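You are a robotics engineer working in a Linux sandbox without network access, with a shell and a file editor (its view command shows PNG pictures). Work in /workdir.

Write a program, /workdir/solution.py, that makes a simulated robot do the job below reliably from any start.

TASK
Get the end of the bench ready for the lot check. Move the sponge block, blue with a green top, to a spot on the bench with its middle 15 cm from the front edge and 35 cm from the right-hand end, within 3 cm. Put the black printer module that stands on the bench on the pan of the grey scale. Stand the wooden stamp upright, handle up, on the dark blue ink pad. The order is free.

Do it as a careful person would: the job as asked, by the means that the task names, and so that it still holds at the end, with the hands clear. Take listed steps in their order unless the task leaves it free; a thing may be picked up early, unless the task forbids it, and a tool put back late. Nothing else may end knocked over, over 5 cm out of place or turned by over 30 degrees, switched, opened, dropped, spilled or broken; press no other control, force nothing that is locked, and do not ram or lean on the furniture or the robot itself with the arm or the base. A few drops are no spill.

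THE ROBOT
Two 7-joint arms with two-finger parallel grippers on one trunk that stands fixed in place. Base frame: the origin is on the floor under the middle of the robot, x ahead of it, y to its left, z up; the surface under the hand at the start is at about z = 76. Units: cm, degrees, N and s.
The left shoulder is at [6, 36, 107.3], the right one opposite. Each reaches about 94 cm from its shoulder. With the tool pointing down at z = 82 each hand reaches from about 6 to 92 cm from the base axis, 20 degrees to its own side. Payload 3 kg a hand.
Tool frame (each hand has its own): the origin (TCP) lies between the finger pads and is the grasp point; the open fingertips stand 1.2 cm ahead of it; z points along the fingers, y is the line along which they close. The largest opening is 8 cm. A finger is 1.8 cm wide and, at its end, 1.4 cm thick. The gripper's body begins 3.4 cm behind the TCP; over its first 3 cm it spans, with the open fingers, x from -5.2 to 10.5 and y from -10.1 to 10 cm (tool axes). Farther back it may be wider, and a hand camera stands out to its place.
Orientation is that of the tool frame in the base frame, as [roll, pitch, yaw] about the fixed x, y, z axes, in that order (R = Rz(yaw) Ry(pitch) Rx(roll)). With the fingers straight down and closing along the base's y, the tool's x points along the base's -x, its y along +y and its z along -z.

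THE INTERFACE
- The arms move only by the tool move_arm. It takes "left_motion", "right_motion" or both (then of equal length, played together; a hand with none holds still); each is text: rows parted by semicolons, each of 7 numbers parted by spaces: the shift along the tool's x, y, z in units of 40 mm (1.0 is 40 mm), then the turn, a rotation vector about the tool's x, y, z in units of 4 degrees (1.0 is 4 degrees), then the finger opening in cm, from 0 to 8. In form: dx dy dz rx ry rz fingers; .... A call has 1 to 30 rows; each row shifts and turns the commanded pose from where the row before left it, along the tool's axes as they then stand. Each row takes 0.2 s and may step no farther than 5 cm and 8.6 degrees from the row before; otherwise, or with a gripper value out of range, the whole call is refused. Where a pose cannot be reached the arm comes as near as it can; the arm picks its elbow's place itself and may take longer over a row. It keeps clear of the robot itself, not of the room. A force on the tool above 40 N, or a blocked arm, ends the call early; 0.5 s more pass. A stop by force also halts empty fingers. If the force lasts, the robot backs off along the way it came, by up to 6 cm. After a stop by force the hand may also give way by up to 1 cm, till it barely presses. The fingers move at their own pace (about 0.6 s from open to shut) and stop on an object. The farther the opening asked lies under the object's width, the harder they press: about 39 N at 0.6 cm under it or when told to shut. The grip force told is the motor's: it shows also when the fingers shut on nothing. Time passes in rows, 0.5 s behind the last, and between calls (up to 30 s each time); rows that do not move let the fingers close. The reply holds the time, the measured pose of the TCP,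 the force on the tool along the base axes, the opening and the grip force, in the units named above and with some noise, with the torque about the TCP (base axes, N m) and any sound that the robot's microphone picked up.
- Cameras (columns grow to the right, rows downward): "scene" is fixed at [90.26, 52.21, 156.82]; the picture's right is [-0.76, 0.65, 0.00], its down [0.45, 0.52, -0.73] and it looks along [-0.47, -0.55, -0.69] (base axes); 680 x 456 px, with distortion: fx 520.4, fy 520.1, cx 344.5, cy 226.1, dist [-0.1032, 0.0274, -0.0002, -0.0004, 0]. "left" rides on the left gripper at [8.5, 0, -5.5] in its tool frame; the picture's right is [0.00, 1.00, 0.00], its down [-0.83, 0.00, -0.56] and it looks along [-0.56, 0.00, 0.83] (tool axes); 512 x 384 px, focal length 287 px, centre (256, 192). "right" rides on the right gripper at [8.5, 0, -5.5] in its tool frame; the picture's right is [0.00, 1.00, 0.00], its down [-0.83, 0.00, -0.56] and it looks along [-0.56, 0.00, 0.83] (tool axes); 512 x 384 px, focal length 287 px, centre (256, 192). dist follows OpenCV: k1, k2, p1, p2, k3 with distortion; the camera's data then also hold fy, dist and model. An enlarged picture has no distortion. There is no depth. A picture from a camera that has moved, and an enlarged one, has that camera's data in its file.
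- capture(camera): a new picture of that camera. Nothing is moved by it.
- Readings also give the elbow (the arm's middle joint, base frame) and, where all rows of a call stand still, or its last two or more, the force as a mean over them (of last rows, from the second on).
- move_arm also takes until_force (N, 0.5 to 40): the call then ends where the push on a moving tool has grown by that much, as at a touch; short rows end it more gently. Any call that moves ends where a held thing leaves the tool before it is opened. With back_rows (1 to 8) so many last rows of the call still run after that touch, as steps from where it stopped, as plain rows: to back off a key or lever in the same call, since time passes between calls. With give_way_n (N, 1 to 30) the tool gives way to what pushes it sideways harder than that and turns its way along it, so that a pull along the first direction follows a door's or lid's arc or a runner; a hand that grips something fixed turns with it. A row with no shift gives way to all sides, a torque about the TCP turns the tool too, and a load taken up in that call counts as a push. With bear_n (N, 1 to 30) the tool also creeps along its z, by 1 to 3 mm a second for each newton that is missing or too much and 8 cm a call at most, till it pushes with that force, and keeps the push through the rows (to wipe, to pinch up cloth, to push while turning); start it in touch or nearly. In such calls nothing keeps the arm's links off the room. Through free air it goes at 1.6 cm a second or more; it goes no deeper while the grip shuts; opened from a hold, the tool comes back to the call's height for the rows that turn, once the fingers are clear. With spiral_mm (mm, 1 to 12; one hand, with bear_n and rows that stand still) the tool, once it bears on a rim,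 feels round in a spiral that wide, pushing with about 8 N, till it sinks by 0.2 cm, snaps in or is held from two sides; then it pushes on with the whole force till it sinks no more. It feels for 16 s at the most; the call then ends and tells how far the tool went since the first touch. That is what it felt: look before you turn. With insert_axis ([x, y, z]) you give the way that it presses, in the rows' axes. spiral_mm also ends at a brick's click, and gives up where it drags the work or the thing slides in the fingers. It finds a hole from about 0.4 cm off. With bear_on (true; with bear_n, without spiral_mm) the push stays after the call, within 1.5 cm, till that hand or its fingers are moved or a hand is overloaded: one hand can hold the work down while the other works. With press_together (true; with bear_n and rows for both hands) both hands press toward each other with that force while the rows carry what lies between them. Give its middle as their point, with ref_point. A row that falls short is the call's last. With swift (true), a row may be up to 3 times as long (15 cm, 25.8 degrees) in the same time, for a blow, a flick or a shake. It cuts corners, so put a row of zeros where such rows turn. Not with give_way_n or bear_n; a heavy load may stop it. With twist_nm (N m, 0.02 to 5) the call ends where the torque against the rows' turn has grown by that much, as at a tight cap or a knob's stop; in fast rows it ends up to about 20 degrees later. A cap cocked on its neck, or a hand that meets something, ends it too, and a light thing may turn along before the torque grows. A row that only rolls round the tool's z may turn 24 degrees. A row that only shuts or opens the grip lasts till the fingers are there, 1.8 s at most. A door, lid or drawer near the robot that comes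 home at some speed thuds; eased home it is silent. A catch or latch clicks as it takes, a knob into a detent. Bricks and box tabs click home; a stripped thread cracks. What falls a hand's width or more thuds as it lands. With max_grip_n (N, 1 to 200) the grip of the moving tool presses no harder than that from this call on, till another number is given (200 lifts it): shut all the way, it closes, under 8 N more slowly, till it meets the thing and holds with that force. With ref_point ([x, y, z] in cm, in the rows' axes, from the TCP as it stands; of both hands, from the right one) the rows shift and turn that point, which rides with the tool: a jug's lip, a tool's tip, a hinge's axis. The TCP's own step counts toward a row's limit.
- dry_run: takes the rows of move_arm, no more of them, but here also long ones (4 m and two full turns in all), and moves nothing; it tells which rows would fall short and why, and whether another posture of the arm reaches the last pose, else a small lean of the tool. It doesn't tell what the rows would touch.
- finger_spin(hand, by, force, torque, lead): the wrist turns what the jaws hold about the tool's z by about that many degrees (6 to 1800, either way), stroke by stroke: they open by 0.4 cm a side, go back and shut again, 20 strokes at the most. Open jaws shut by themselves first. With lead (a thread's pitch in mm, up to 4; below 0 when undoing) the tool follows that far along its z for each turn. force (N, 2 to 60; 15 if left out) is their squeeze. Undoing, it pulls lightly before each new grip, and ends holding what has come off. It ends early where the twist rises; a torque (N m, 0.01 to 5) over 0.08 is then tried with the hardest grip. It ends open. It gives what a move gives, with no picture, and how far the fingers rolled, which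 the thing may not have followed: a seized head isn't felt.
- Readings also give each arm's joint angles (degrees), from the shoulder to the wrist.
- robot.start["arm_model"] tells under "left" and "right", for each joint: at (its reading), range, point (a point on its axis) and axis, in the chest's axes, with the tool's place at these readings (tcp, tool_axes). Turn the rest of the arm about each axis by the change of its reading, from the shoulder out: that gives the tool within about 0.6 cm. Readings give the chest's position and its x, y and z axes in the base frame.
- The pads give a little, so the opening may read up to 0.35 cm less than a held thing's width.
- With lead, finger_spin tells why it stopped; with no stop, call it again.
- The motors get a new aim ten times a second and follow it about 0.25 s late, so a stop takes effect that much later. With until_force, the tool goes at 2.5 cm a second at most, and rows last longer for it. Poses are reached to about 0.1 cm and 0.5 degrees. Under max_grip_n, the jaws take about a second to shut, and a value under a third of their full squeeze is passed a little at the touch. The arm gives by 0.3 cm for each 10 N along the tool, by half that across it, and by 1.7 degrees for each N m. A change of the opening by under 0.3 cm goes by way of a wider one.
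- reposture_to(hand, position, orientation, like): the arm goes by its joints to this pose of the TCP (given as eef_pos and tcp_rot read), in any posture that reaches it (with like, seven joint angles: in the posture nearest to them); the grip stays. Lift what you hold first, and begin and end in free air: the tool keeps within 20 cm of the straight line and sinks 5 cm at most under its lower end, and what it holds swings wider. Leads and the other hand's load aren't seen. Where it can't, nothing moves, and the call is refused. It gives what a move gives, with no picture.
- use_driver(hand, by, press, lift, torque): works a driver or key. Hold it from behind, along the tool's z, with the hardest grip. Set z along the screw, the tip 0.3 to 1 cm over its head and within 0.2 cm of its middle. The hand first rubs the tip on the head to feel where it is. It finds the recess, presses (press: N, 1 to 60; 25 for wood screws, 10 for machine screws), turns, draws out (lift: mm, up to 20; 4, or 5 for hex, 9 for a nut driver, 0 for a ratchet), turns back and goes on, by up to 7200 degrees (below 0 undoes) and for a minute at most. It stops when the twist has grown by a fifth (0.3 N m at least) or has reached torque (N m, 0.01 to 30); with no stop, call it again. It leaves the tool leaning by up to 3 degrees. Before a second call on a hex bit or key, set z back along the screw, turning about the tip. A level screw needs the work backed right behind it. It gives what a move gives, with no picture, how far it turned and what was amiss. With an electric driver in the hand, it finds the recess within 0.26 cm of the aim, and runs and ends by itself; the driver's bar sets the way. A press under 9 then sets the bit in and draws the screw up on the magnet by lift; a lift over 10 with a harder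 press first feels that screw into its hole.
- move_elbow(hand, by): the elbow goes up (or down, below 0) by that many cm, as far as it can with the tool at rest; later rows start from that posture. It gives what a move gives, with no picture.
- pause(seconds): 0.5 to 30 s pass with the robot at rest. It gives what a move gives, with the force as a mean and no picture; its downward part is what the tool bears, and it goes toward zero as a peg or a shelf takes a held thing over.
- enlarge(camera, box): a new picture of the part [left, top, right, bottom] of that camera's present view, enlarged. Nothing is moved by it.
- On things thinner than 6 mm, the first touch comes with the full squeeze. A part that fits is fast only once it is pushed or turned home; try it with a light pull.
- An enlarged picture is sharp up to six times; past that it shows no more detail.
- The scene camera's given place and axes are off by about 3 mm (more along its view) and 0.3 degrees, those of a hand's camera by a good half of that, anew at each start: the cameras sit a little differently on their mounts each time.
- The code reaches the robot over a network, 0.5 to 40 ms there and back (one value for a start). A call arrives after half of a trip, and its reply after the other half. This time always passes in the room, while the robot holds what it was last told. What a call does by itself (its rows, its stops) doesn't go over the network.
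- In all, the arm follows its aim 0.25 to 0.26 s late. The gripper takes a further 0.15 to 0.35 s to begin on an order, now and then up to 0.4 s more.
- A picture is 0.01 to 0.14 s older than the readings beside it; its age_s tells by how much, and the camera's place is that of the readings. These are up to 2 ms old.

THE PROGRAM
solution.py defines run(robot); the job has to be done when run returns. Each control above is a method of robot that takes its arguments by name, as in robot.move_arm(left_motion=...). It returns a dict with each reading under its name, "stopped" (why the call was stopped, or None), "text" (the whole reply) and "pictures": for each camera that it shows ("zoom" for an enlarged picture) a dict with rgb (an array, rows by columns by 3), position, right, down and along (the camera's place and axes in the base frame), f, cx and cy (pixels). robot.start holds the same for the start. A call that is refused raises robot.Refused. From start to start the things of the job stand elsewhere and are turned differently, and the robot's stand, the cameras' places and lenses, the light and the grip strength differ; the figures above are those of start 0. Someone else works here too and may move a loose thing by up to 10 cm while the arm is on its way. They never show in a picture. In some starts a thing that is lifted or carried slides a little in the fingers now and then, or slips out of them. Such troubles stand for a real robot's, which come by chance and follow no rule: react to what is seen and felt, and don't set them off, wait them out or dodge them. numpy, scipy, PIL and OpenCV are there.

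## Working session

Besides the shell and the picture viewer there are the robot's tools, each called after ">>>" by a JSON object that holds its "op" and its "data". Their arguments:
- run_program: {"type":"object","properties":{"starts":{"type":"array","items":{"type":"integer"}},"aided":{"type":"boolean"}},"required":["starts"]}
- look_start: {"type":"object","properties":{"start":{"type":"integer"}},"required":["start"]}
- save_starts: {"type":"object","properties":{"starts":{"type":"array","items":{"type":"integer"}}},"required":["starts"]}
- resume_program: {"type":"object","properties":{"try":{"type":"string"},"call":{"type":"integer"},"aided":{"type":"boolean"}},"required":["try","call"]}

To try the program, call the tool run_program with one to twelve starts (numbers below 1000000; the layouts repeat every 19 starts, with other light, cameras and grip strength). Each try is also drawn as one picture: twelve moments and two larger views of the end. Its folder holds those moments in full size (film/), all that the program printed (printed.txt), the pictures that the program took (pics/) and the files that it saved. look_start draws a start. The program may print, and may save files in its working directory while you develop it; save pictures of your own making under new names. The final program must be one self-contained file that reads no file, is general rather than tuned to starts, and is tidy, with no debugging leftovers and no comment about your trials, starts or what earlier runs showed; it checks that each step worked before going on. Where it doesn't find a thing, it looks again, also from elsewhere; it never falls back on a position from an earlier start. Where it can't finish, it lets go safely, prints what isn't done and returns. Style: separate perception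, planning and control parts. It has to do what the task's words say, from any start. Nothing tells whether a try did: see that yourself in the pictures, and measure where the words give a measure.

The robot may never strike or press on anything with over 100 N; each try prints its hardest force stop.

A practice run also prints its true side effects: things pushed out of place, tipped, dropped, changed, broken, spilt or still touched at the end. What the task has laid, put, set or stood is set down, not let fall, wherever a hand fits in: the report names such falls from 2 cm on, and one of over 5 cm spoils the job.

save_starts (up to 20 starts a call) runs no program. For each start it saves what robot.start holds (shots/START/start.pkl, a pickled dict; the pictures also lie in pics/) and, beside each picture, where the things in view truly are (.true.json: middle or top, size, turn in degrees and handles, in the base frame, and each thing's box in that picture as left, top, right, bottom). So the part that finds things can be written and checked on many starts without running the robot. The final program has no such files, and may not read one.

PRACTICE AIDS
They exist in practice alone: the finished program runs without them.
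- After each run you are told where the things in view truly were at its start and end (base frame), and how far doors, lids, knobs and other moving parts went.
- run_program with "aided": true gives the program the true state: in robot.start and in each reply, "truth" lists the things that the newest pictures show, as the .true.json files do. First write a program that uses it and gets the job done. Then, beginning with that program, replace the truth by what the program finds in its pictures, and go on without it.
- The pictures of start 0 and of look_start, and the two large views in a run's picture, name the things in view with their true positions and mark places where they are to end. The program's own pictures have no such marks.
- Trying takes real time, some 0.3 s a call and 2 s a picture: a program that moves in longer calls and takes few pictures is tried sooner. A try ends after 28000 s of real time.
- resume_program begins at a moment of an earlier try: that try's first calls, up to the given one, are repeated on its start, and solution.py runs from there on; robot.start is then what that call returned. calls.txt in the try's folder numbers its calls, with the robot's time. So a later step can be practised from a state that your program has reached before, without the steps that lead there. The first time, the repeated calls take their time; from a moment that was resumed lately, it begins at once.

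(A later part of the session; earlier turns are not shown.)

>>> {"op": "run_program", "data": {"starts": [150,151,152,153,154,155,156,157,158,159]}}

```text
start 150: the program ran to its end; ended at 235 s after 90 calls; force stops 0; side effects: none; picture: runs/047_start150/film.png
truly, at the start (base frame, cm): sponge middle [50.1, 32.3, 77.6]; packing end top [65.0, 20.0, 76.0], turned -90.0 degrees; tested printer module middle [39.2, 14.2, 77.6], turned 42.0 degrees; kitchen scale pan top [68.8, -25.0, 77.8], turned -90.0 degrees; rubber stamp middle [60.6, -8.4, 79.9], turned 7.0 degrees; ink pad middle [57.3, 1.8, 76.6], turned -88.0 degrees; kitchen scale middle [67.0, -25.0, 76.9], turned -90.0 degrees; kitchen scale tare button middle [58.4, -30.5, 77.9], slid to -0.0 (shut 0.0, open 0.2); lot card middle [73.0, 8.0, 76.0], turned -86.0 degrees
truly, at the end (base frame, cm): sponge middle [42.9, -5.4, 77.6]; packing end top [65.0, 20.0, 76.0], turned -90.0 degrees; tested printer module middle [68.8, -25.0, 79.4], turned -15.0 degrees; kitchen scale pan top [68.8, -25.0, 77.8], turned -90.0 degrees; rubber stamp middle [57.4, 1.9, 81.1], turned 93.0 degrees; ink pad middle [57.3, 1.8, 76.6], turned -88.0 degrees
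truly, parts that move: kitchen scale tare button slides from 0 (shut) to 2 (open) mm: -0 at the start, -0 to -0 on the way, -0 at the end; spray bottle trigger turns from 0 (shut) to 20 (open) degrees: -0 at the start, -0 to -0 on the way, -0 at the end
The bench is ready for the lot check.

start 151: the program ran to its end; ended at 285 s after 110 calls; force stops 0; side effects: none; picture: runs/047_start151/film.png
truly, at the start (base frame, cm): sponge middle [64.4, 33.9, 77.6]; packing end top [65.0, 25.0, 76.0], turned -90.0 degrees; tested printer module middle [59.2, 12.2, 77.6], turned 24.0 degrees; kitchen scale pan top [68.8, -20.0, 77.8], turned -90.0 degrees; rubber stamp middle [86.2, 0.2, 79.9], turned 28.0 degrees; ink pad middle [69.5, -2.3, 76.6], turned 140.0 degrees; kitchen scale tare button middle [58.4, -25.5, 77.9], slid to -0.0 (shut 0.0, open 0.2); kitchen scale middle [67.0, -20.0, 76.9], turned -90.0 degrees; lot card middle [73.0, 13.0, 76.0], turned -86.0 degrees; spray bottle trigger middle [93.3, 30.4, 98.5], turned to -0.0 degrees (shut 0.0, open 20.0)
truly, at the end (base frame, cm): sponge middle [42.7, -0.5, 77.6]; packing end top [65.0, 25.0, 76.0], turned -90.0 degrees; tested printer module middle [68.6, -19.8, 79.4], turned -15.0 degrees; kitchen scale pan top [68.8, -20.0, 77.8], turned -90.0 degrees; rubber stamp middle [69.5, -2.6, 81.1], turned -26.0 degrees; ink pad middle [69.5, -2.3, 76.6], turned 140.0 degrees
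truly, parts that move: kitchen scale tare button slides from 0 (shut) to 2 (open) mm: -0 at the start, -0 to -0 on the way, -0 at the end; spray bottle trigger turns from 0 (shut) to 20 (open) degrees: -0 at the start, -0 to -0 on the way, -0 at the end
The module needs another look: it slipped out of the fingers
The bench is ready for the lot check.

start 152: the program ran to its end; ended at 284 s after 109 calls; force stops 0; side effects: none; picture: runs/047_start152/film.png
truly, at the start (base frame, cm): sponge middle [45.2, 27.2, 77.6]; packing end top [55.0, 10.0, 76.0], turned -90.0 degrees; tested printer module middle [34.4, 6.0, 77.6], turned -152.0 degrees; kitchen scale pan top [58.8, -35.0, 77.8], turned -90.0 degrees; rubber stamp middle [75.4, -18.1, 79.9], turned -121.0 degrees; ink pad middle [81.9, -9.1, 76.6], turned 175.0 degrees; spray bottle trigger middle [83.3, 15.4, 98.5], turned to -0.0 degrees (shut 0.0, open 20.0); kitchen scale middle [57.0, -35.0, 76.9], turned -90.0 degrees; spray bottle middle [82.0, 12.0, 89.5], turned -110.0 degrees; lot card middle [63.0, -2.0, 76.0], turned -86.0 degrees; anti-static brush middle [67.8, 32.3, 77.0], turned -10.0 degrees
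truly, at the end (base frame, cm): sponge middle [32.8, -15.3, 77.6]; packing end top [55.0, 10.0, 76.0], turned -90.0 degrees; tested printer module middle [58.7, -34.9, 79.4], turned 149.0 degrees; kitchen scale pan top [58.8, -35.0, 77.8], turned -90.0 degrees; rubber stamp middle [82.1, -9.3, 81.1], turned 180.0 degrees; ink pad middle [81.9, -9.1, 76.6], turned 175.0 degrees; reject bin middle [53.5, 51.0, 78.7], turned -90.0 degrees; kitchen scale tare button middle [48.4, -40.5, 77.9], slid to -0.0 (shut 0.0, open 0.2)
truly, parts that move: spray bottle trigger turns from 0 (shut) to 20 (open) degrees: -0 at the start, -0 to -0 on the way, -0 at the end; kitchen scale tare button slides from 0 (shut) to 2 (open) mm: -0 at the start, -0 to -0 on the way, -0 at the end; emergency stop button slides from 0 (shut) to 7 (open) mm: 0 at the start, 0 to 0 on the way, 0 at the end
The stamp needs another look: it slides in the fingers
The bench is ready for the lot check.

start 153: the program ran to its end; ended at 228 s after 88 calls; force stops 0; side effects: none; picture: runs/047_start153/film.png
truly, at the start (base frame, cm): sponge middle [78.1, 29.0, 77.6]; packing end top [65.0, 15.0, 76.0], turned -90.0 degrees; tested printer module middle [44.1, 3.3, 77.6], turned -39.0 degrees; kitchen scale pan top [68.8, -30.0, 77.8], turned -90.0 degrees; rubber stamp middle [85.3, -13.1, 79.9], turned -58.0 degrees; ink pad middle [63.5, -10.2, 76.6], turned 152.0 degrees; kitchen scale tare button middle [58.4, -35.5, 77.9], slid to -0.0 (shut 0.0, open 0.2); kitchen scale middle [67.0, -30.0, 76.9], turned -90.0 degrees; spray bottle trigger middle [93.3, 20.4, 98.5], turned to -0.0 degrees (shut 0.0, open 20.0); lot card middle [73.0, 3.0, 76.0], turned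 -86.0 degrees; spray bottle middle [92.0, 17.0, 89.5], turned -110.0 degrees; anti-static brush middle [77.9, 37.3, 77.0], turned -10.0 degrees
truly, at the end (base frame, cm): sponge middle [42.7, -10.2, 77.6]; packing end top [65.0, 15.0, 76.0], turned -90.0 degrees; tested printer module middle [69.0, -30.2, 79.4], turned -90.0 degrees; kitchen scale pan top [68.8, -30.0, 77.8], turned -90.0 degrees; rubber stamp middle [63.6, -10.0, 81.1], turned -29.0 degrees; ink pad middle [63.5, -10.2, 76.6], turned 152.0 degrees
truly, parts that move: kitchen scale tare button slides from 0 (shut) to 2 (open) mm: -0 at the start, -0 to -0 on the way, -0 at the end; spray bottle trigger turns from 0 (shut) to 20 (open) degrees: -0 at the start, -0 to -0 on the way, -0 at the end; emergency stop button slides from 0 (shut) to 7 (open) mm: 0 at the start, 0 to 0 on the way, 0 at the end; lamp switch turns from -11 (shut) to 11 (open) degrees: 11 at the start, 11 to 11 on the way, 11 at the end; belt speed dial turns from -70 (shut) to 70 (open) degrees: 0 at the start, 0 to 0 on the way, 0 at the end; board belt switch turns from -11 (shut) to 11 (open) degrees: -11 at the start, -11 to -11 on the way, -11 at the end
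The bench is ready for the lot check.

start 154: the program ran to its end; ended at 455 s after 174 calls; force stops 0; side effects: none; picture: runs/047_start154/film.png
truly, at the start (base frame, cm): sponge middle [55.0, 19.0, 77.6]; packing end top [65.0, 20.0, 76.0], turned -90.0 degrees; tested printer module middle [42.2, 27.0, 77.6], turned -6.0 degrees; kitchen scale pan top [68.8, -25.0, 77.8], turned -90.0 degrees; rubber stamp middle [84.0, 1.1, 79.9], turned 110.0 degrees; ink pad middle [54.9, -3.1, 76.6], turned -88.0 degrees; kitchen scale tare button middle [58.4, -30.5, 77.9], slid to -0.0 (shut 0.0, open 0.2); kitchen scale middle [67.0, -25.0, 76.9], turned -90.0 degrees; lot card middle [73.0, 8.0, 76.0], turned -86.0 degrees; anti-static brush middle [77.9, 42.3, 77.0], turned -10.0 degrees; reject bin middle [63.5, 61.0, 78.7], turned -90.0 degrees
truly, at the end (base frame, cm): sponge middle [43.2, -5.6, 77.6]; packing end top [65.0, 20.0, 76.0], turned -90.0 degrees; tested printer module middle [68.5, -25.1, 79.4], turned -75.0 degrees; kitchen scale pan top [68.8, -25.0, 77.8], turned -90.0 degrees; rubber stamp middle [54.8, -3.3, 81.1], turned 83.0 degrees; ink pad middle [54.9, -3.1, 76.6], turned -88.0 degrees
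truly, parts that move: kitchen scale tare button slides from 0 (shut) to 2 (open) mm: -0 at the start, -0 to -0 on the way, -0 at the end; spray bottle trigger turns from 0 (shut) to 20 (open) degrees: -0 at the start, -0 to -0 on the way, -0 at the end
The module needs another look: stopped in row 30 (right hand): the held thing left the tool; the commanded pose is now the measured one
The module needs another look: stopped in row 9 (right hand): the held thing left the tool; the commanded pose is now the measured one
The module needs another look: stopped in row 13 (right hand): the held thing left the tool; the commanded pose is now the measured one
The stamp needs another look: it slipped out of the fingers
The bench is ready for the lot check.

start 155: the program ran to its end; ended at 235 s after 90 calls; force stops 0; side effects: none; picture: runs/047_start155/film.png
truly, at the start (base frame, cm): sponge middle [60.1, 22.3, 77.6]; packing end top [65.0, 20.0, 76.0], turned -90.0 degrees; tested printer module middle [60.1, 8.8, 77.6], turned -110.0 degrees; kitchen scale pan top [68.8, -25.0, 77.8], turned -90.0 degrees; rubber stamp middle [90.8, 4.0, 79.9], turned 22.0 degrees; ink pad middle [73.5, -3.3, 76.6], turned -169.0 degrees; kitchen scale tare button middle [58.4, -30.5, 77.9], slid to -0.0 (shut 0.0, open 0.2); kitchen scale middle [67.0, -25.0, 76.9], turned -90.0 degrees; lot card middle [73.0, 8.0, 76.0], turned -86.0 degrees; spray bottle trigger middle [93.3, 25.4, 98.5], turned to -0.0 degrees (shut 0.0, open 20.0); spray bottle middle [92.0, 22.0, 89.5], turned -110.0 degrees; anti-static brush middle [77.9, 42.3, 77.0], turned -10.0 degrees
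truly, at the end (base frame, cm): sponge middle [43.1, -5.4, 77.6]; packing end top [65.0, 20.0, 76.0], turned -90.0 degrees; tested printer module middle [68.7, -25.4, 79.4], turned -135.0 degrees; kitchen scale pan top [68.8, -25.0, 77.8], turned -90.0 degrees; rubber stamp middle [73.8, -3.4, 81.1], turned -5.0 degrees; ink pad middle [73.5, -3.3, 76.6], turned -169.0 degrees
truly, parts that move: kitchen scale tare button slides from 0 (shut) to 2 (open) mm: -0 at the start, -0 to -0 on the way, -0 at the end; spray bottle trigger turns from 0 (shut) to 20 (open) degrees: -0 at the start, -0 to -0 on the way, -0 at the end
The bench is ready for the lot check.

start 156: the program ran to its end; ended at 232 s after 89 calls; force stops 0; side effects: none; picture: runs/047_start156/film.png
truly, at the start (base frame, cm): sponge middle [60.5, 20.3, 77.6]; packing end top [55.0, 10.0, 76.0], turned -90.0 degrees; tested printer module middle [42.9, 21.0, 77.6], turned 136.0 degrees; kitchen scale pan top [58.8, -35.0, 77.8], turned -90.0 degrees; rubber stamp middle [79.6, 1.1, 79.9], turned -20.0 degrees; ink pad middle [67.7, -20.0, 76.6], turned 175.0 degrees; anti-static brush middle [67.9, 32.3, 77.0], turned -10.0 degrees; spray bottle middle [82.0, 12.0, 89.5], turned -110.0 degrees; emergency stop button middle [73.5, 52.0, 83.8], slid to 0.0 (shut 0.0, open 0.7); kitchen scale middle [57.0, -35.0, 76.9], turned -90.0 degrees; kitchen scale tare button middle [48.4, -40.5, 77.9], slid to -0.0 (shut 0.0, open 0.2); reject bin middle [53.5, 51.0, 78.7], turned -90.0 degrees; belt speed dial middle [73.3, 59.8, 82.9], turned to 0.0 degrees (shut -70.0, open 70.0); lot card middle [63.0, -2.0, 76.0], turned -86.0 degrees; board belt switch middle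 [73.3, 63.9, 82.4], turned to -11.0 degrees (shut -11.0, open 11.0); work belt switch middle [73.3, 67.0, 82.4], turned to -11.0 degrees (shut -11.0, open 11.0)
truly, at the end (base frame, cm): sponge middle [32.6, -15.5, 77.6]; packing end top [55.0, 10.0, 76.0], turned -90.0 degrees; tested printer module middle [58.7, -35.0, 79.4], turned 76.0 degrees; kitchen scale pan top [58.8, -35.0, 77.8], turned -90.0 degrees; rubber stamp middle [67.8, -20.1, 81.1], turned -5.0 degrees; ink pad middle [67.7, -20.0, 76.6], turned 175.0 degrees; kitchen scale tare button middle [48.4, -40.5, 77.9], slid to -0.0 (shut 0.0, open 0.2); reject bin middle [53.5, 51.0, 78.7], turned -90.0 degrees
truly, parts that move: emergency stop button slides from 0 (shut) to 7 (open) mm: 0 at the start, 0 to 0 on the way, 0 at the end; kitchen scale tare button slides from 0 (shut) to 2 (open) mm: -0 at the start, -0 to -0 on the way, -0 at the end; belt speed dial turns from -70 (shut) to 70 (open) degrees: 0 at the start, 0 to 0 on the way, 0 at the end; board belt switch turns from -11 (shut) to 11 (open) degrees: -11 at the start, -11 to -11 on the way, -11 at the end; work belt switch turns from -11 (shut) to 11 (open) degrees: -11 at the start, -11 to -11 on the way, -11 at the end; spray bottle trigger turns from 0 (shut) to 20 (open) degrees: -0 at the start, -0 to -0 on the way, -0 at the end
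The bench is ready for the lot check.

start 157: the program ran to its end; ended at 234 s after 91 calls; force stops 0; side effects: none; picture: runs/047_start157/film.png
truly, at the start (base frame, cm): sponge middle [57.7, 8.5, 77.6]; packing end top [65.0, 20.0, 76.0], turned -90.0 degrees; tested printer module middle [37.6, 5.9, 77.6], turned 20.0 degrees; kitchen scale pan top [68.8, -25.0, 77.8], turned -90.0 degrees; rubber stamp middle [86.1, 2.1, 79.9], turned -109.0 degrees; ink pad middle [68.0, -7.3, 76.6], turned -19.0 degrees; kitchen scale tare button middle [58.4, -30.5, 77.9], slid to -0.0 (shut 0.0, open 0.2); lot card middle [73.0, 8.0, 76.0], turned -86.0 degrees; kitchen scale middle [67.0, -25.0, 76.9], turned -90.0 degrees; spray bottle trigger middle [93.3, 25.4, 98.5], turned to -0.0 degrees (shut 0.0, open 20.0); spray bottle middle [92.0, 22.0, 89.5], turned -110.0 degrees; anti-static brush middle [77.9, 42.3, 77.0], turned -10.0 degrees
truly, at the end (base frame, cm): sponge middle [43.0, -5.4, 77.6]; packing end top [65.0, 20.0, 76.0], turned -90.0 degrees; tested printer module middle [69.0, -25.1, 79.4], turned -30.0 degrees; kitchen scale pan top [68.8, -25.0, 77.8], turned -90.0 degrees; rubber stamp middle [67.9, -7.0, 81.1], turned 161.0 degrees; ink pad middle [68.0, -7.3, 76.6], turned -19.0 degrees
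truly, parts that move: kitchen scale tare button slides from 0 (shut) to 2 (open) mm: -0 at the start, -0 to -0 on the way, -0 at the end; spray bottle trigger turns from 0 (shut) to 20 (open) degrees: -0 at the start, -0 to -0 on the way, -0 at the end
The bench is ready for the lot check.

start 158: the program ran to its end; ended at 235 s after 88 calls; force stops 0; side effects: none; picture: runs/047_start158/film.png
truly, at the start (base frame, cm): sponge middle [71.6, 26.4, 77.6]; packing end top [70.0, 25.0, 76.0], turned -90.0 degrees; tested printer module middle [45.0, 18.6, 77.6], turned -162.0 degrees; kitchen scale pan top [73.8, -20.0, 77.8], turned -90.0 degrees; rubber stamp middle [87.3, -5.1, 79.9], turned -120.0 degrees; ink pad middle [61.7, -1.1, 76.6], turned -79.0 degrees; kitchen scale tare button middle [63.4, -25.5, 77.9], slid to -0.0 (shut 0.0, open 0.2); lot card middle [78.0, 13.0, 76.0], turned -86.0 degrees; kitchen scale middle [72.0, -20.0, 76.9], turned -90.0 degrees; spray bottle trigger middle [98.3, 30.4, 98.5], turned to -0.0 degrees (shut 0.0, open 20.0); spray bottle middle [97.0, 27.0, 89.5], turned -110.0 degrees; anti-static brush middle [82.9, 47.3, 77.0], turned -10.0 degrees
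truly, at the end (base frame, cm): sponge middle [48.2, -0.2, 77.6]; packing end top [70.0, 25.0, 76.0], turned -90.0 degrees; tested printer module middle [73.9, -20.2, 79.4], turned 150.0 degrees; kitchen scale pan top [73.8, -20.0, 77.8], turned -90.0 degrees; rubber stamp middle [61.8, -1.4, 81.1], turned -76.0 degrees; ink pad middle [61.7, -1.1, 76.6], turned -79.0 degrees
truly, parts that move: kitchen scale tare button slides from 0 (shut) to 2 (open) mm: -0 at the start, -0 to -0 on the way, -0 at the end; spray bottle trigger turns from 0 (shut) to 20 (open) degrees: -0 at the start, -0 to -0 on the way, -0 at the end
The bench is ready for the lot check.

start 159: the program ran to its end; ended at 236 s after 89 calls; force stops 0; side effects: none; picture: runs/047_start159/film.png
truly, at the start (base frame, cm): sponge middle [64.2, 32.1, 77.6]; packing end top [55.0, 20.0, 76.0], turned -90.0 degrees; tested printer module middle [36.2, 24.8, 77.6], turned -80.0 degrees; kitchen scale pan top [58.8, -25.0, 77.8], turned -90.0 degrees; rubber stamp middle [84.0, -8.2, 79.9], turned 91.0 degrees; ink pad middle [74.5, -1.7, 76.6], turned -177.0 degrees; kitchen scale middle [57.0, -25.0, 76.9], turned -90.0 degrees; lot card middle [63.0, 8.0, 76.0], turned -86.0 degrees; spray bottle middle [82.0, 22.0, 89.5], turned -110.0 degrees; anti-static brush middle [67.8, 42.3, 77.0], turned -10.0 degrees; kitchen scale tare button middle [48.4, -30.5, 77.9], slid to -0.0 (shut 0.0, open 0.2); reject bin middle [53.5, 61.0, 78.7], turned -90.0 degrees
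truly, at the end (base frame, cm): sponge middle [32.7, -5.5, 77.6]; packing end top [55.0, 20.0, 76.0], turned -90.0 degrees; tested printer module middle [59.0, -25.1, 79.4], turned -136.0 degrees; kitchen scale pan top [58.8, -25.0, 77.8], turned -90.0 degrees; rubber stamp middle [74.1, -2.3, 81.1], turned 179.0 degrees; ink pad middle [74.5, -1.7, 76.6], turned -177.0 degrees; reject bin middle [53.5, 61.0, 78.7], turned -90.0 degrees
truly, parts that move: kitchen scale tare button slides from 0 (shut) to 2 (open) mm: -0 at the start, -0 to -0 on the way, -0 at the end; spray bottle trigger turns from 0 (shut) to 20 (open) degrees: -0 at the start, -0 to -0 on the way, -0 at the end; emergency stop button slides from 0 (shut) to 7 (open) mm: 0 at the start, 0 to 0 on the way, 0 at the end; lamp switch turns from -11 (shut) to 11 (open) degrees: 11 at the start, 11 to 11 on the way, 11 at the end; belt speed dial turns from -70 (shut) to 70 (open) degrees: 0 at the start, 0 to 0 on the way, 0 at the end
The bench is ready for the lot check.
```

```bash
cd /workdir; cmp solution.py dev/final_v7.py && cmp solution.py runs/047_start159/solution.py && echo "same as the tried version"; python -c "import solution; print('ok')"
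```

```text
same as the tried version
ok
```

>>> {"op": "run_program", "data": {"starts": [160,161,162,163,164,165,166,167,168,169]}}

```text
start 160: the program ran to its end; ended at 234 s after 91 calls; force stops 0; side effects: none; picture: runs/048_start160/film.png
truly, at the start (base frame, cm): sponge middle [55.5, 33.8, 77.6]; packing end top [55.0, 20.0, 76.0], turned -90.0 degrees; tested printer module middle [58.7, 22.3, 77.6], turned -77.0 degrees; kitchen scale pan top [58.8, -25.0, 77.8], turned -90.0 degrees; rubber stamp middle [80.6, -1.6, 79.9], turned -134.0 degrees; ink pad middle [47.3, -7.3, 76.6], turned 126.0 degrees; kitchen scale middle [57.0, -25.0, 76.9], turned -90.0 degrees; spray bottle trigger middle [83.3, 25.4, 98.5], turned to -0.0 degrees (shut 0.0, open 20.0); kitchen scale tare button middle [48.4, -30.5, 77.9], slid to -0.0 (shut 0.0, open 0.2); spray bottle middle [82.0, 22.0, 89.5], turned -110.0 degrees; lot card middle [63.0, 8.0, 76.0], turned -86.0 degrees; anti-static brush middle [67.9, 42.3, 77.0], turned -10.0 degrees; reject bin middle [53.5, 61.0, 78.7], turned -90.0 degrees
truly, at the end (base frame, cm): sponge middle [32.8, -4.9, 77.6]; packing end top [55.0, 20.0, 76.0], turned -90.0 degrees; tested printer module middle [59.2, -25.3, 79.4], turned -106.0 degrees; kitchen scale pan top [58.8, -25.0, 77.8], turned -90.0 degrees; rubber stamp middle [47.6, -7.6, 81.1], turned -53.0 degrees; ink pad middle [47.3, -7.3, 76.6], turned 126.0 degrees; reject bin middle [53.5, 61.0, 78.7], turned -90.0 degrees
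truly, parts that move: spray bottle trigger turns from 0 (shut) to 20 (open) degrees: -0 at the start, -0 to -0 on the way, -0 at the end; kitchen scale tare button slides from 0 (shut) to 2 (open) mm: -0 at the start, -0 to -0 on the way, -0 at the end
The bench is ready for the lot check.

start 161: the program ran to its end; ended at 222 s after 89 calls; force stops 0; side effects: none; picture: runs/048_start161/film.png
truly, at the start (base frame, cm): sponge middle [60.0, 45.4, 77.6]; packing end top [60.0, 25.0, 76.0], turned -90.0 degrees; tested printer module middle [43.9, 25.8, 77.6], turned 11.0 degrees; kitchen scale pan top [63.8, -20.0, 77.8], turned -90.0 degrees; rubber stamp middle [71.0, 1.7, 79.9], turned -89.0 degrees; ink pad middle [48.9, 14.2, 76.6], turned 55.0 degrees; kitchen scale middle [62.0, -20.0, 76.9], turned -90.0 degrees; kitchen scale tare button middle [53.4, -25.5, 77.9], slid to -0.0 (shut 0.0, open 0.2); lot card middle [68.0, 13.0, 76.0], turned -86.0 degrees; anti-static brush middle [72.8, 47.3, 77.0], turned -10.0 degrees; spray bottle trigger middle [88.3, 30.4, 98.5], turned to -0.0 degrees (shut 0.0, open 20.0); spray bottle middle [87.0, 27.0, 89.5], turned -110.0 degrees
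truly, at the end (base frame, cm): sponge middle [38.2, -0.2, 77.6]; packing end top [60.0, 25.0, 76.0], turned -90.0 degrees; tested printer module middle [64.0, -20.0, 79.4], turned -45.0 degrees; kitchen scale pan top [63.8, -20.0, 77.8], turned -90.0 degrees; rubber stamp middle [48.9, 14.3, 81.1], turned -131.0 degrees; ink pad middle [48.9, 14.2, 76.6], turned 55.0 degrees
truly, parts that move: kitchen scale tare button slides from 0 (shut) to 2 (open) mm: -0 at the start, -0 to -0 on the way, -0 at the end; spray bottle trigger turns from 0 (shut) to 20 (open) degrees: -0 at the start, -0 to -0 on the way, -0 at the end
The bench is ready for the lot check.

start 162: the program ran to its end; ended at 323 s after 132 calls; force stops 0; side effects: none; picture: runs/048_start162/film.png
truly, at the start (base frame, cm): sponge middle [48.9, 25.0, 77.6]; packing end top [65.0, 25.0, 76.0], turned -90.0 degrees; tested printer module middle [38.8, 12.2, 77.6], turned 164.0 degrees; kitchen scale pan top [68.8, -20.0, 77.8], turned -90.0 degrees; rubber stamp middle [82.0, -4.1, 79.9], turned 64.0 degrees; ink pad middle [68.0, 0.7, 76.6], turned 5.0 degrees; kitchen scale tare button middle [58.4, -25.5, 77.9], slid to -0.0 (shut 0.0, open 0.2); kitchen scale middle [67.0, -20.0, 76.9], turned -90.0 degrees; lot card middle [73.0, 13.0, 76.0], turned -86.0 degrees; spray bottle middle [92.0, 27.0, 89.5], turned -110.0 degrees; anti-static brush middle [77.9, 47.3, 77.0], turned -10.0 degrees
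truly, at the end (base frame, cm): sponge middle [42.8, -0.6, 77.6]; packing end top [65.0, 25.0, 76.0], turned -90.0 degrees; tested printer module middle [68.5, -20.0, 79.4], turned 121.0 degrees; kitchen scale pan top [68.8, -20.0, 77.8], turned -90.0 degrees; rubber stamp middle [67.7, 0.7, 81.1], turned 6.0 degrees; ink pad middle [68.0, 0.7, 76.6], turned 5.0 degrees
truly, parts that move: kitchen scale tare button slides from 0 (shut) to 2 (open) mm: -0 at the start, -0 to -0 on the way, -0 at the end; spray bottle trigger turns from 0 (shut) to 20 (open) degrees: -0 at the start, -0 to -0 on the way, -0 at the end
The stamp needs another look: it slides in the fingers
The stamp needs another look: it slipped out of the fingers
The bench is ready for the lot check.

start 163: the program ran to its end; ended at 211 s after 89 calls; force stops 0; side effects: none; picture: runs/048_start163/film.png
truly, at the start (base frame, cm): sponge middle [50.5, 38.8, 77.6]; packing end top [55.0, 20.0, 76.0], turned -90.0 degrees; tested printer module middle [48.9, 15.8, 77.6], turned -72.0 degrees; kitchen scale pan top [58.8, -25.0, 77.8], turned -90.0 degrees; rubber stamp middle [77.3, -9.3, 79.9], turned -175.0 degrees; ink pad middle [47.7, -3.1, 76.6], turned 73.0 degrees; spray bottle trigger middle [83.3, 25.4, 98.5], turned to -0.0 degrees (shut 0.0, open 20.0); kitchen scale middle [57.0, -25.0, 76.9], turned -90.0 degrees; kitchen scale tare button middle [48.4, -30.5, 77.9], slid to -0.0 (shut 0.0, open 0.2); lot card middle [63.0, 8.0, 76.0], turned -86.0 degrees; spray bottle middle [82.0, 22.0, 89.5], turned -110.0 degrees; anti-static brush middle [67.8, 42.3, 77.0], turned -10.0 degrees
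truly, at the end (base frame, cm): sponge middle [32.4, -5.4, 77.6]; packing end top [55.0, 20.0, 76.0], turned -90.0 degrees; tested printer module middle [59.0, -25.0, 79.4], turned -120.0 degrees; kitchen scale pan top [58.8, -25.0, 77.8], turned -90.0 degrees; rubber stamp middle [47.6, -3.3, 81.1], turned -105.0 degrees; ink pad middle [47.7, -3.1, 76.6], turned 73.0 degrees; reject bin middle [53.5, 61.0, 78.7], turned -90.0 degrees
truly, parts that move: spray bottle trigger turns from 0 (shut) to 20 (open) degrees: -0 at the start, -0 to -0 on the way, -0 at the end; kitchen scale tare button slides from 0 (shut) to 2 (open) mm: -0 at the start, -0 to -0 on the way, -0 at the end; emergency stop button slides from 0 (shut) to 7 (open) mm: 0 at the start, 0 to 0 on the way, 0 at the end; lamp switch turns from -11 (shut) to 11 (open) degrees: 11 at the start, 11 to 11 on the way, 11 at the end
The bench is ready for the lot check.

start 164: the program ran to its end; ended at 224 s after 89 calls; force stops 0; side effects: none; picture: runs/048_start164/film.png
truly, at the start (base frame, cm): sponge middle [58.4, 33.8, 77.6]; packing end top [65.0, 20.0, 76.0], turned -90.0 degrees; tested printer module middle [47.8, 22.1, 77.6], turned 49.0 degrees; kitchen scale pan top [68.8, -25.0, 77.8], turned -90.0 degrees; rubber stamp middle [91.1, 9.5, 79.9], turned -169.0 degrees; ink pad middle [59.8, -1.5, 76.6], turned 95.0 degrees; kitchen scale middle [67.0, -25.0, 76.9], turned -90.0 degrees; kitchen scale tare button middle [58.4, -30.5, 77.9], slid to -0.0 (shut 0.0, open 0.2); anti-static brush middle [77.9, 42.3, 77.0], turned -10.0 degrees; spray bottle trigger middle [93.3, 25.4, 98.5], turned to -0.0 degrees (shut 0.0, open 20.0); lot card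 middle [73.0, 8.0, 76.0], turned -86.0 degrees; spray bottle middle [92.0, 22.0, 89.5], turned -110.0 degrees; reject bin middle [63.5, 61.0, 78.7], turned -90.0 degrees
truly, at the end (base frame, cm): sponge middle [43.0, -5.4, 77.6]; packing end top [65.0, 20.0, 76.0], turned -90.0 degrees; tested printer module middle [69.0, -24.8, 79.4], turned 0.0 degrees; kitchen scale pan top [68.8, -25.0, 77.8], turned -90.0 degrees; rubber stamp middle [59.7, -1.7, 81.1], turned -116.0 degrees; ink pad middle [59.8, -1.5, 76.6], turned 95.0 degrees
truly, parts that move: kitchen scale tare button slides from 0 (shut) to 2 (open) mm: -0 at the start, -0 to -0 on the way, -0 at the end; spray bottle trigger turns from 0 (shut) to 20 (open) degrees: -0 at the start, -0 to -0 on the way, -0 at the end; emergency stop button slides from 0 (shut) to 7 (open) mm: 0 at the start, 0 to 0 on the way, 0 at the end; lamp switch turns from -11 (shut) to 11 (open) degrees: 11 at the start, 11 to 11 on the way, 11 at the end; belt speed dial turns from -70 (shut) to 70 (open) degrees: 0 at the start, 0 to 0 on the way, 0 at the end
The bench is ready for the lot check.

start 165: the program ran to its end; ended at 376 s after 146 calls; force stops 0; side effects: none; picture: runs/048_start165/film.png
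truly, at the start (base frame, cm): sponge middle [49.6, 22.5, 77.6]; packing end top [60.0, 20.0, 76.0], turned -90.0 degrees; tested printer module middle [46.1, 34.2, 77.6], turned 67.0 degrees; kitchen scale pan top [63.8, -25.0, 77.8], turned -90.0 degrees; rubber stamp middle [83.0, -9.8, 79.9], turned 71.0 degrees; ink pad middle [61.8, -3.9, 76.6], turned 136.0 degrees; kitchen scale middle [62.0, -25.0, 76.9], turned -90.0 degrees; kitchen scale tare button middle [53.4, -30.5, 77.9], slid to -0.0 (shut 0.0, open 0.2); spray bottle trigger middle [88.3, 25.4, 98.5], turned to -0.0 degrees (shut 0.0, open 20.0); lot card middle [68.0, 8.0, 76.0], turned -86.0 degrees; spray bottle middle [87.0, 22.0, 89.5], turned -110.0 degrees; anti-static brush middle [72.9, 42.3, 77.0], turned -10.0 degrees
truly, at the end (base frame, cm): sponge middle [37.8, -5.4, 77.6]; packing end top [60.0, 20.0, 76.0], turned -90.0 degrees; tested printer module middle [63.9, -25.0, 79.4], turned 30.0 degrees; kitchen scale pan top [63.8, -25.0, 77.8], turned -90.0 degrees; rubber stamp middle [61.8, -3.9, 81.1], turned 137.0 degrees; ink pad middle [61.8, -3.9, 76.6], turned 136.0 degrees
truly, parts that move: kitchen scale tare button slides from 0 (shut) to 2 (open) mm: -0 at the start, -0 to -0 on the way, -0 at the end; spray bottle trigger turns from 0 (shut) to 20 (open) degrees: -0 at the start, -0 to -0 on the way, -0 at the end; emergency stop button slides from 0 (shut) to 7 (open) mm: 0 at the start, 0 to 0 on the way, 0 at the end; lamp switch turns from -11 (shut) to 11 (open) degrees: 11 at the start, 11 to 11 on the way, 11 at the end; belt speed dial turns from -70 (shut) to 70 (open) degrees: 0 at the start, 0 to 0 on the way, 0 at the end
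The module needs another look: the scale is not where it was seen
The module needs another look: it does not lie as it was seen
The module needs another look: it does not lie as it was seen
The bench is ready for the lot check.

start 166: the program ran to its end; ended at 377 s after 153 calls; force stops 0; side effects: none; picture: runs/048_start166/film.png
truly, at the start (base frame, cm): sponge middle [67.0, 24.2, 77.6]; packing end top [65.0, 20.0, 76.0], turned -90.0 degrees; tested printer module middle [54.6, 23.6, 77.6], turned 103.0 degrees; kitchen scale pan top [68.8, -25.0, 77.8], turned -90.0 degrees; rubber stamp middle [85.2, 1.3, 79.9], turned -159.0 degrees; ink pad middle [58.4, -8.5, 76.6], turned 51.0 degrees; kitchen scale tare button middle [58.4, -30.5, 77.9], slid to -0.0 (shut 0.0, open 0.2); kitchen scale middle [67.0, -25.0, 76.9], turned -90.0 degrees; anti-static brush middle [77.9, 42.3, 77.0], turned -10.0 degrees; lot card middle [73.0, 8.0, 76.0], turned -86.0 degrees; reject bin middle [63.5, 61.0, 78.7], turned -90.0 degrees; spray bottle trigger middle [93.3, 25.4, 98.5], turned to -0.0 degrees (shut 0.0, open 20.0); spray bottle middle [92.0, 22.0, 89.5], turned -110.0 degrees
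truly, at the end (base frame, cm): sponge middle [43.2, -5.4, 77.6]; packing end top [65.0, 20.0, 76.0], turned -90.0 degrees; tested printer module middle [68.6, -25.2, 79.4], turned 60.0 degrees; kitchen scale pan top [68.8, -25.0, 77.8], turned -90.0 degrees; rubber stamp middle [58.4, -8.6, 81.1], turned 21.0 degrees; ink pad middle [58.4, -8.5, 76.6], turned 51.0 degrees
truly, parts that move: kitchen scale tare button slides from 0 (shut) to 2 (open) mm: -0 at the start, -0 to -0 on the way, -0 at the end; spray bottle trigger turns from 0 (shut) to 20 (open) degrees: -0 at the start, -0 to -0 on the way, -0 at the end; emergency stop button slides from 0 (shut) to 7 (open) mm: 0 at the start, 0 to 0 on the way, 0 at the end; lamp switch turns from -11 (shut) to 11 (open) degrees: 11 at the start, 11 to 11 on the way, 11 at the end
The stamp needs another look: stopped in row 13 (left hand): the held thing left the tool; the commanded pose is now the measured one
The stamp needs another look: it does not lie as it was seen
The bench is ready for the lot check.

start 167: the program ran to its end; ended at 271 s after 109 calls; force stops 0; side effects: none; picture: runs/048_start167/film.png
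truly, at the start (base frame, cm): sponge middle [73.7, 28.2, 77.6]; packing end top [65.0, 25.0, 76.0], turned -90.0 degrees; tested printer module middle [37.6, 15.7, 77.6], turned -168.0 degrees; kitchen scale pan top [68.8, -20.0, 77.8], turned -90.0 degrees; rubber stamp middle [73.0, -5.4, 79.9], turned 34.0 degrees; ink pad middle [58.1, 2.8, 76.6], turned 29.0 degrees; kitchen scale tare button middle [58.4, -25.5, 77.9], slid to -0.0 (shut 0.0, open 0.2); kitchen scale middle [67.0, -20.0, 76.9], turned -90.0 degrees; lot card middle [73.0, 13.0, 76.0], turned -86.0 degrees; spray bottle trigger middle [93.3, 30.4, 98.5], turned to -0.0 degrees (shut 0.0, open 20.0); anti-static brush middle [77.9, 47.3, 77.0], turned -10.0 degrees; spray bottle middle [92.0, 27.0, 89.5], turned -110.0 degrees
truly, at the end (base frame, cm): sponge middle [43.2, -0.3, 77.6]; packing end top [65.0, 25.0, 76.0], turned -90.0 degrees; tested printer module middle [68.7, -20.3, 79.4], turned 135.0 degrees; kitchen scale pan top [68.8, -20.0, 77.8], turned -90.0 degrees; rubber stamp middle [58.1, 2.7, 81.1], turned 27.0 degrees; ink pad middle [58.1, 2.8, 76.6], turned 29.0 degrees
truly, parts that move: kitchen scale tare button slides from 0 (shut) to 2 (open) mm: -0 at the start, -0 to -0 on the way, -0 at the end; spray bottle trigger turns from 0 (shut) to 20 (open) degrees: -0 at the start, -0 to -0 on the way, -0 at the end; emergency stop button slides from 0 (shut) to 7 (open) mm: 0 at the start, 0 to 0 on the way, 0 at the end; lamp switch turns from -11 (shut) to 11 (open) degrees: 11 at the start, 11 to 11 on the way, 11 at the end
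The stamp needs another look: stopped in row 9 (left hand): the held thing left the tool; the commanded pose is now the measured one
The bench is ready for the lot check.

start 168: the program ran to its end; ended at 213 s after 88 calls; force stops 0; side effects: none; picture: runs/048_start168/film.png
truly, at the start (base frame, cm): sponge middle [63.7, 24.4, 77.6]; packing end top [55.0, 20.0, 76.0], turned -90.0 degrees; tested printer module middle [45.1, -5.8, 77.6], turned -173.0 degrees; kitchen scale pan top [58.8, -25.0, 77.8], turned -90.0 degrees; rubber stamp middle [82.1, 11.5, 79.9], turned -12.0 degrees; ink pad middle [60.3, -8.9, 76.6], turned -95.0 degrees; kitchen scale middle [57.0, -25.0, 76.9], turned -90.0 degrees; kitchen scale tare button middle [48.4, -30.5, 77.9], slid to -0.0 (shut 0.0, open 0.2); lot card middle [63.0, 8.0, 76.0], turned -86.0 degrees; spray bottle trigger middle [83.3, 25.4, 98.5], turned to -0.0 degrees (shut 0.0, open 20.0); anti-static brush middle [67.9, 42.3, 77.0], turned -10.0 degrees; spray bottle middle [82.0, 22.0, 89.5], turned -110.0 degrees
truly, at the end (base frame, cm): sponge middle [32.5, -5.4, 77.6]; packing end top [55.0, 20.0, 76.0], turned -90.0 degrees; tested printer module middle [58.6, -25.3, 79.4], turned 165.0 degrees; kitchen scale pan top [58.8, -25.0, 77.8], turned -90.0 degrees; rubber stamp middle [60.1, -9.2, 81.1], turned -81.0 degrees; ink pad middle [60.3, -8.9, 76.6], turned -95.0 degrees; reject bin middle [53.5, 61.0, 78.7], turned -90.0 degrees
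truly, parts that move: kitchen scale tare button slides from 0 (shut) to 2 (open) mm: -0 at the start, -0 to -0 on the way, -0 at the end; spray bottle trigger turns from 0 (shut) to 20 (open) degrees: -0 at the start, -0 to -0 on the way, -0 at the end; lamp switch turns from -11 (shut) to 11 (open) degrees: 11 at the start, 11 to 11 on the way, 11 at the end
The bench is ready for the lot check.

start 169: the program ran to its end; ended at 221 s after 88 calls; force stops 0; side effects: none; picture: runs/048_start169/film.png
truly, at the start (base frame, cm): sponge middle [50.1, 32.3, 77.6]; packing end top [65.0, 20.0, 76.0], turned -90.0 degrees; tested printer module middle [39.2, 14.2, 77.6], turned 42.0 degrees; kitchen scale pan top [68.8, -25.0, 77.8], turned -90.0 degrees; rubber stamp middle [60.6, -8.4, 79.9], turned 7.0 degrees; ink pad middle [57.3, 1.8, 76.6], turned -88.0 degrees; kitchen scale tare button middle [58.4, -30.5, 77.9], slid to -0.0 (shut 0.0, open 0.2); kitchen scale middle [67.0, -25.0, 76.9], turned -90.0 degrees; lot card middle [73.0, 8.0, 76.0], turned -86.0 degrees; anti-static brush middle [77.9, 42.3, 77.0], turned -10.0 degrees; spray bottle trigger middle [93.3, 25.4, 98.5], turned to -0.0 degrees (shut 0.0, open 20.0); spray bottle middle [92.0, 22.0, 89.5], turned -110.0 degrees
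truly, at the end (base frame, cm): sponge middle [43.2, -5.5, 77.6]; packing end top [65.0, 20.0, 76.0], turned -90.0 degrees; tested printer module middle [68.6, -25.0, 79.4], turned -15.0 degrees; kitchen scale pan top [68.8, -25.0, 77.8], turned -90.0 degrees; rubber stamp middle [56.7, 1.8, 81.1], turned -80.0 degrees; ink pad middle [57.3, 1.8, 76.6], turned -88.0 degrees
truly, parts that move: kitchen scale tare button slides from 0 (shut) to 2 (open) mm: -0 at the start, -0 to -0 on the way, -0 at the end; spray bottle trigger turns from 0 (shut) to 20 (open) degrees: -0 at the start, -0 to -0 on the way, -0 at the end; emergency stop button slides from 0 (shut) to 7 (open) mm: 0 at the start, 0 to 0 on the way, 0 at the end; top tool cabinet drawer slides from 0 (shut) to 313 (open) mm: 0 at the start, 0 to 0 on the way, 0 at the end
The bench is ready for the lot check.
```

```bash
cd /workdir; ls runs/048_start165/pics/*.png | xargs -n1 basename | sed 's/.png//' | tr '\n' ' '; python - <<'E'
import cv2, numpy as np, glob
fs=sorted(glob.glob('/workdir/runs/048_start165/pics/*.png'))[7:]
fs=fs[:6]+[fs[10],fs[15],fs[16]]
ims=[]
for f in fs:
    im=cv2.imread(f); cv2.putText(im,f.split('/')[-1][:-4],(5,25),0,0.8,(0,255,255),2); ims.append(cv2.resize(im,(427,320)))
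cv2.imwrite('/workdir/dev/o.png',np.vstack([np.hstack(ims[i:i+3]) for i in range(0,9,3)]))
E
```

```text
000_left 000_right 000_scene 009_left 011_left 017_right 019_right 024_left 026_left 034_left 037_left 039_left 049_left 052_left 054_left 059_right 062_right 066_left 068_left 070_left 074_right 076_right 080_left 083_left 085_left 089_right 091_right 096_right 098_right 106_right 112_right 115_right 118_right 121_left 123_left 127_left 129_left 140_left 142_left 145_left 149_right 151_right 155_right 157_right 163_right 169_right 171_right 173_right 176_left 178_left 
```

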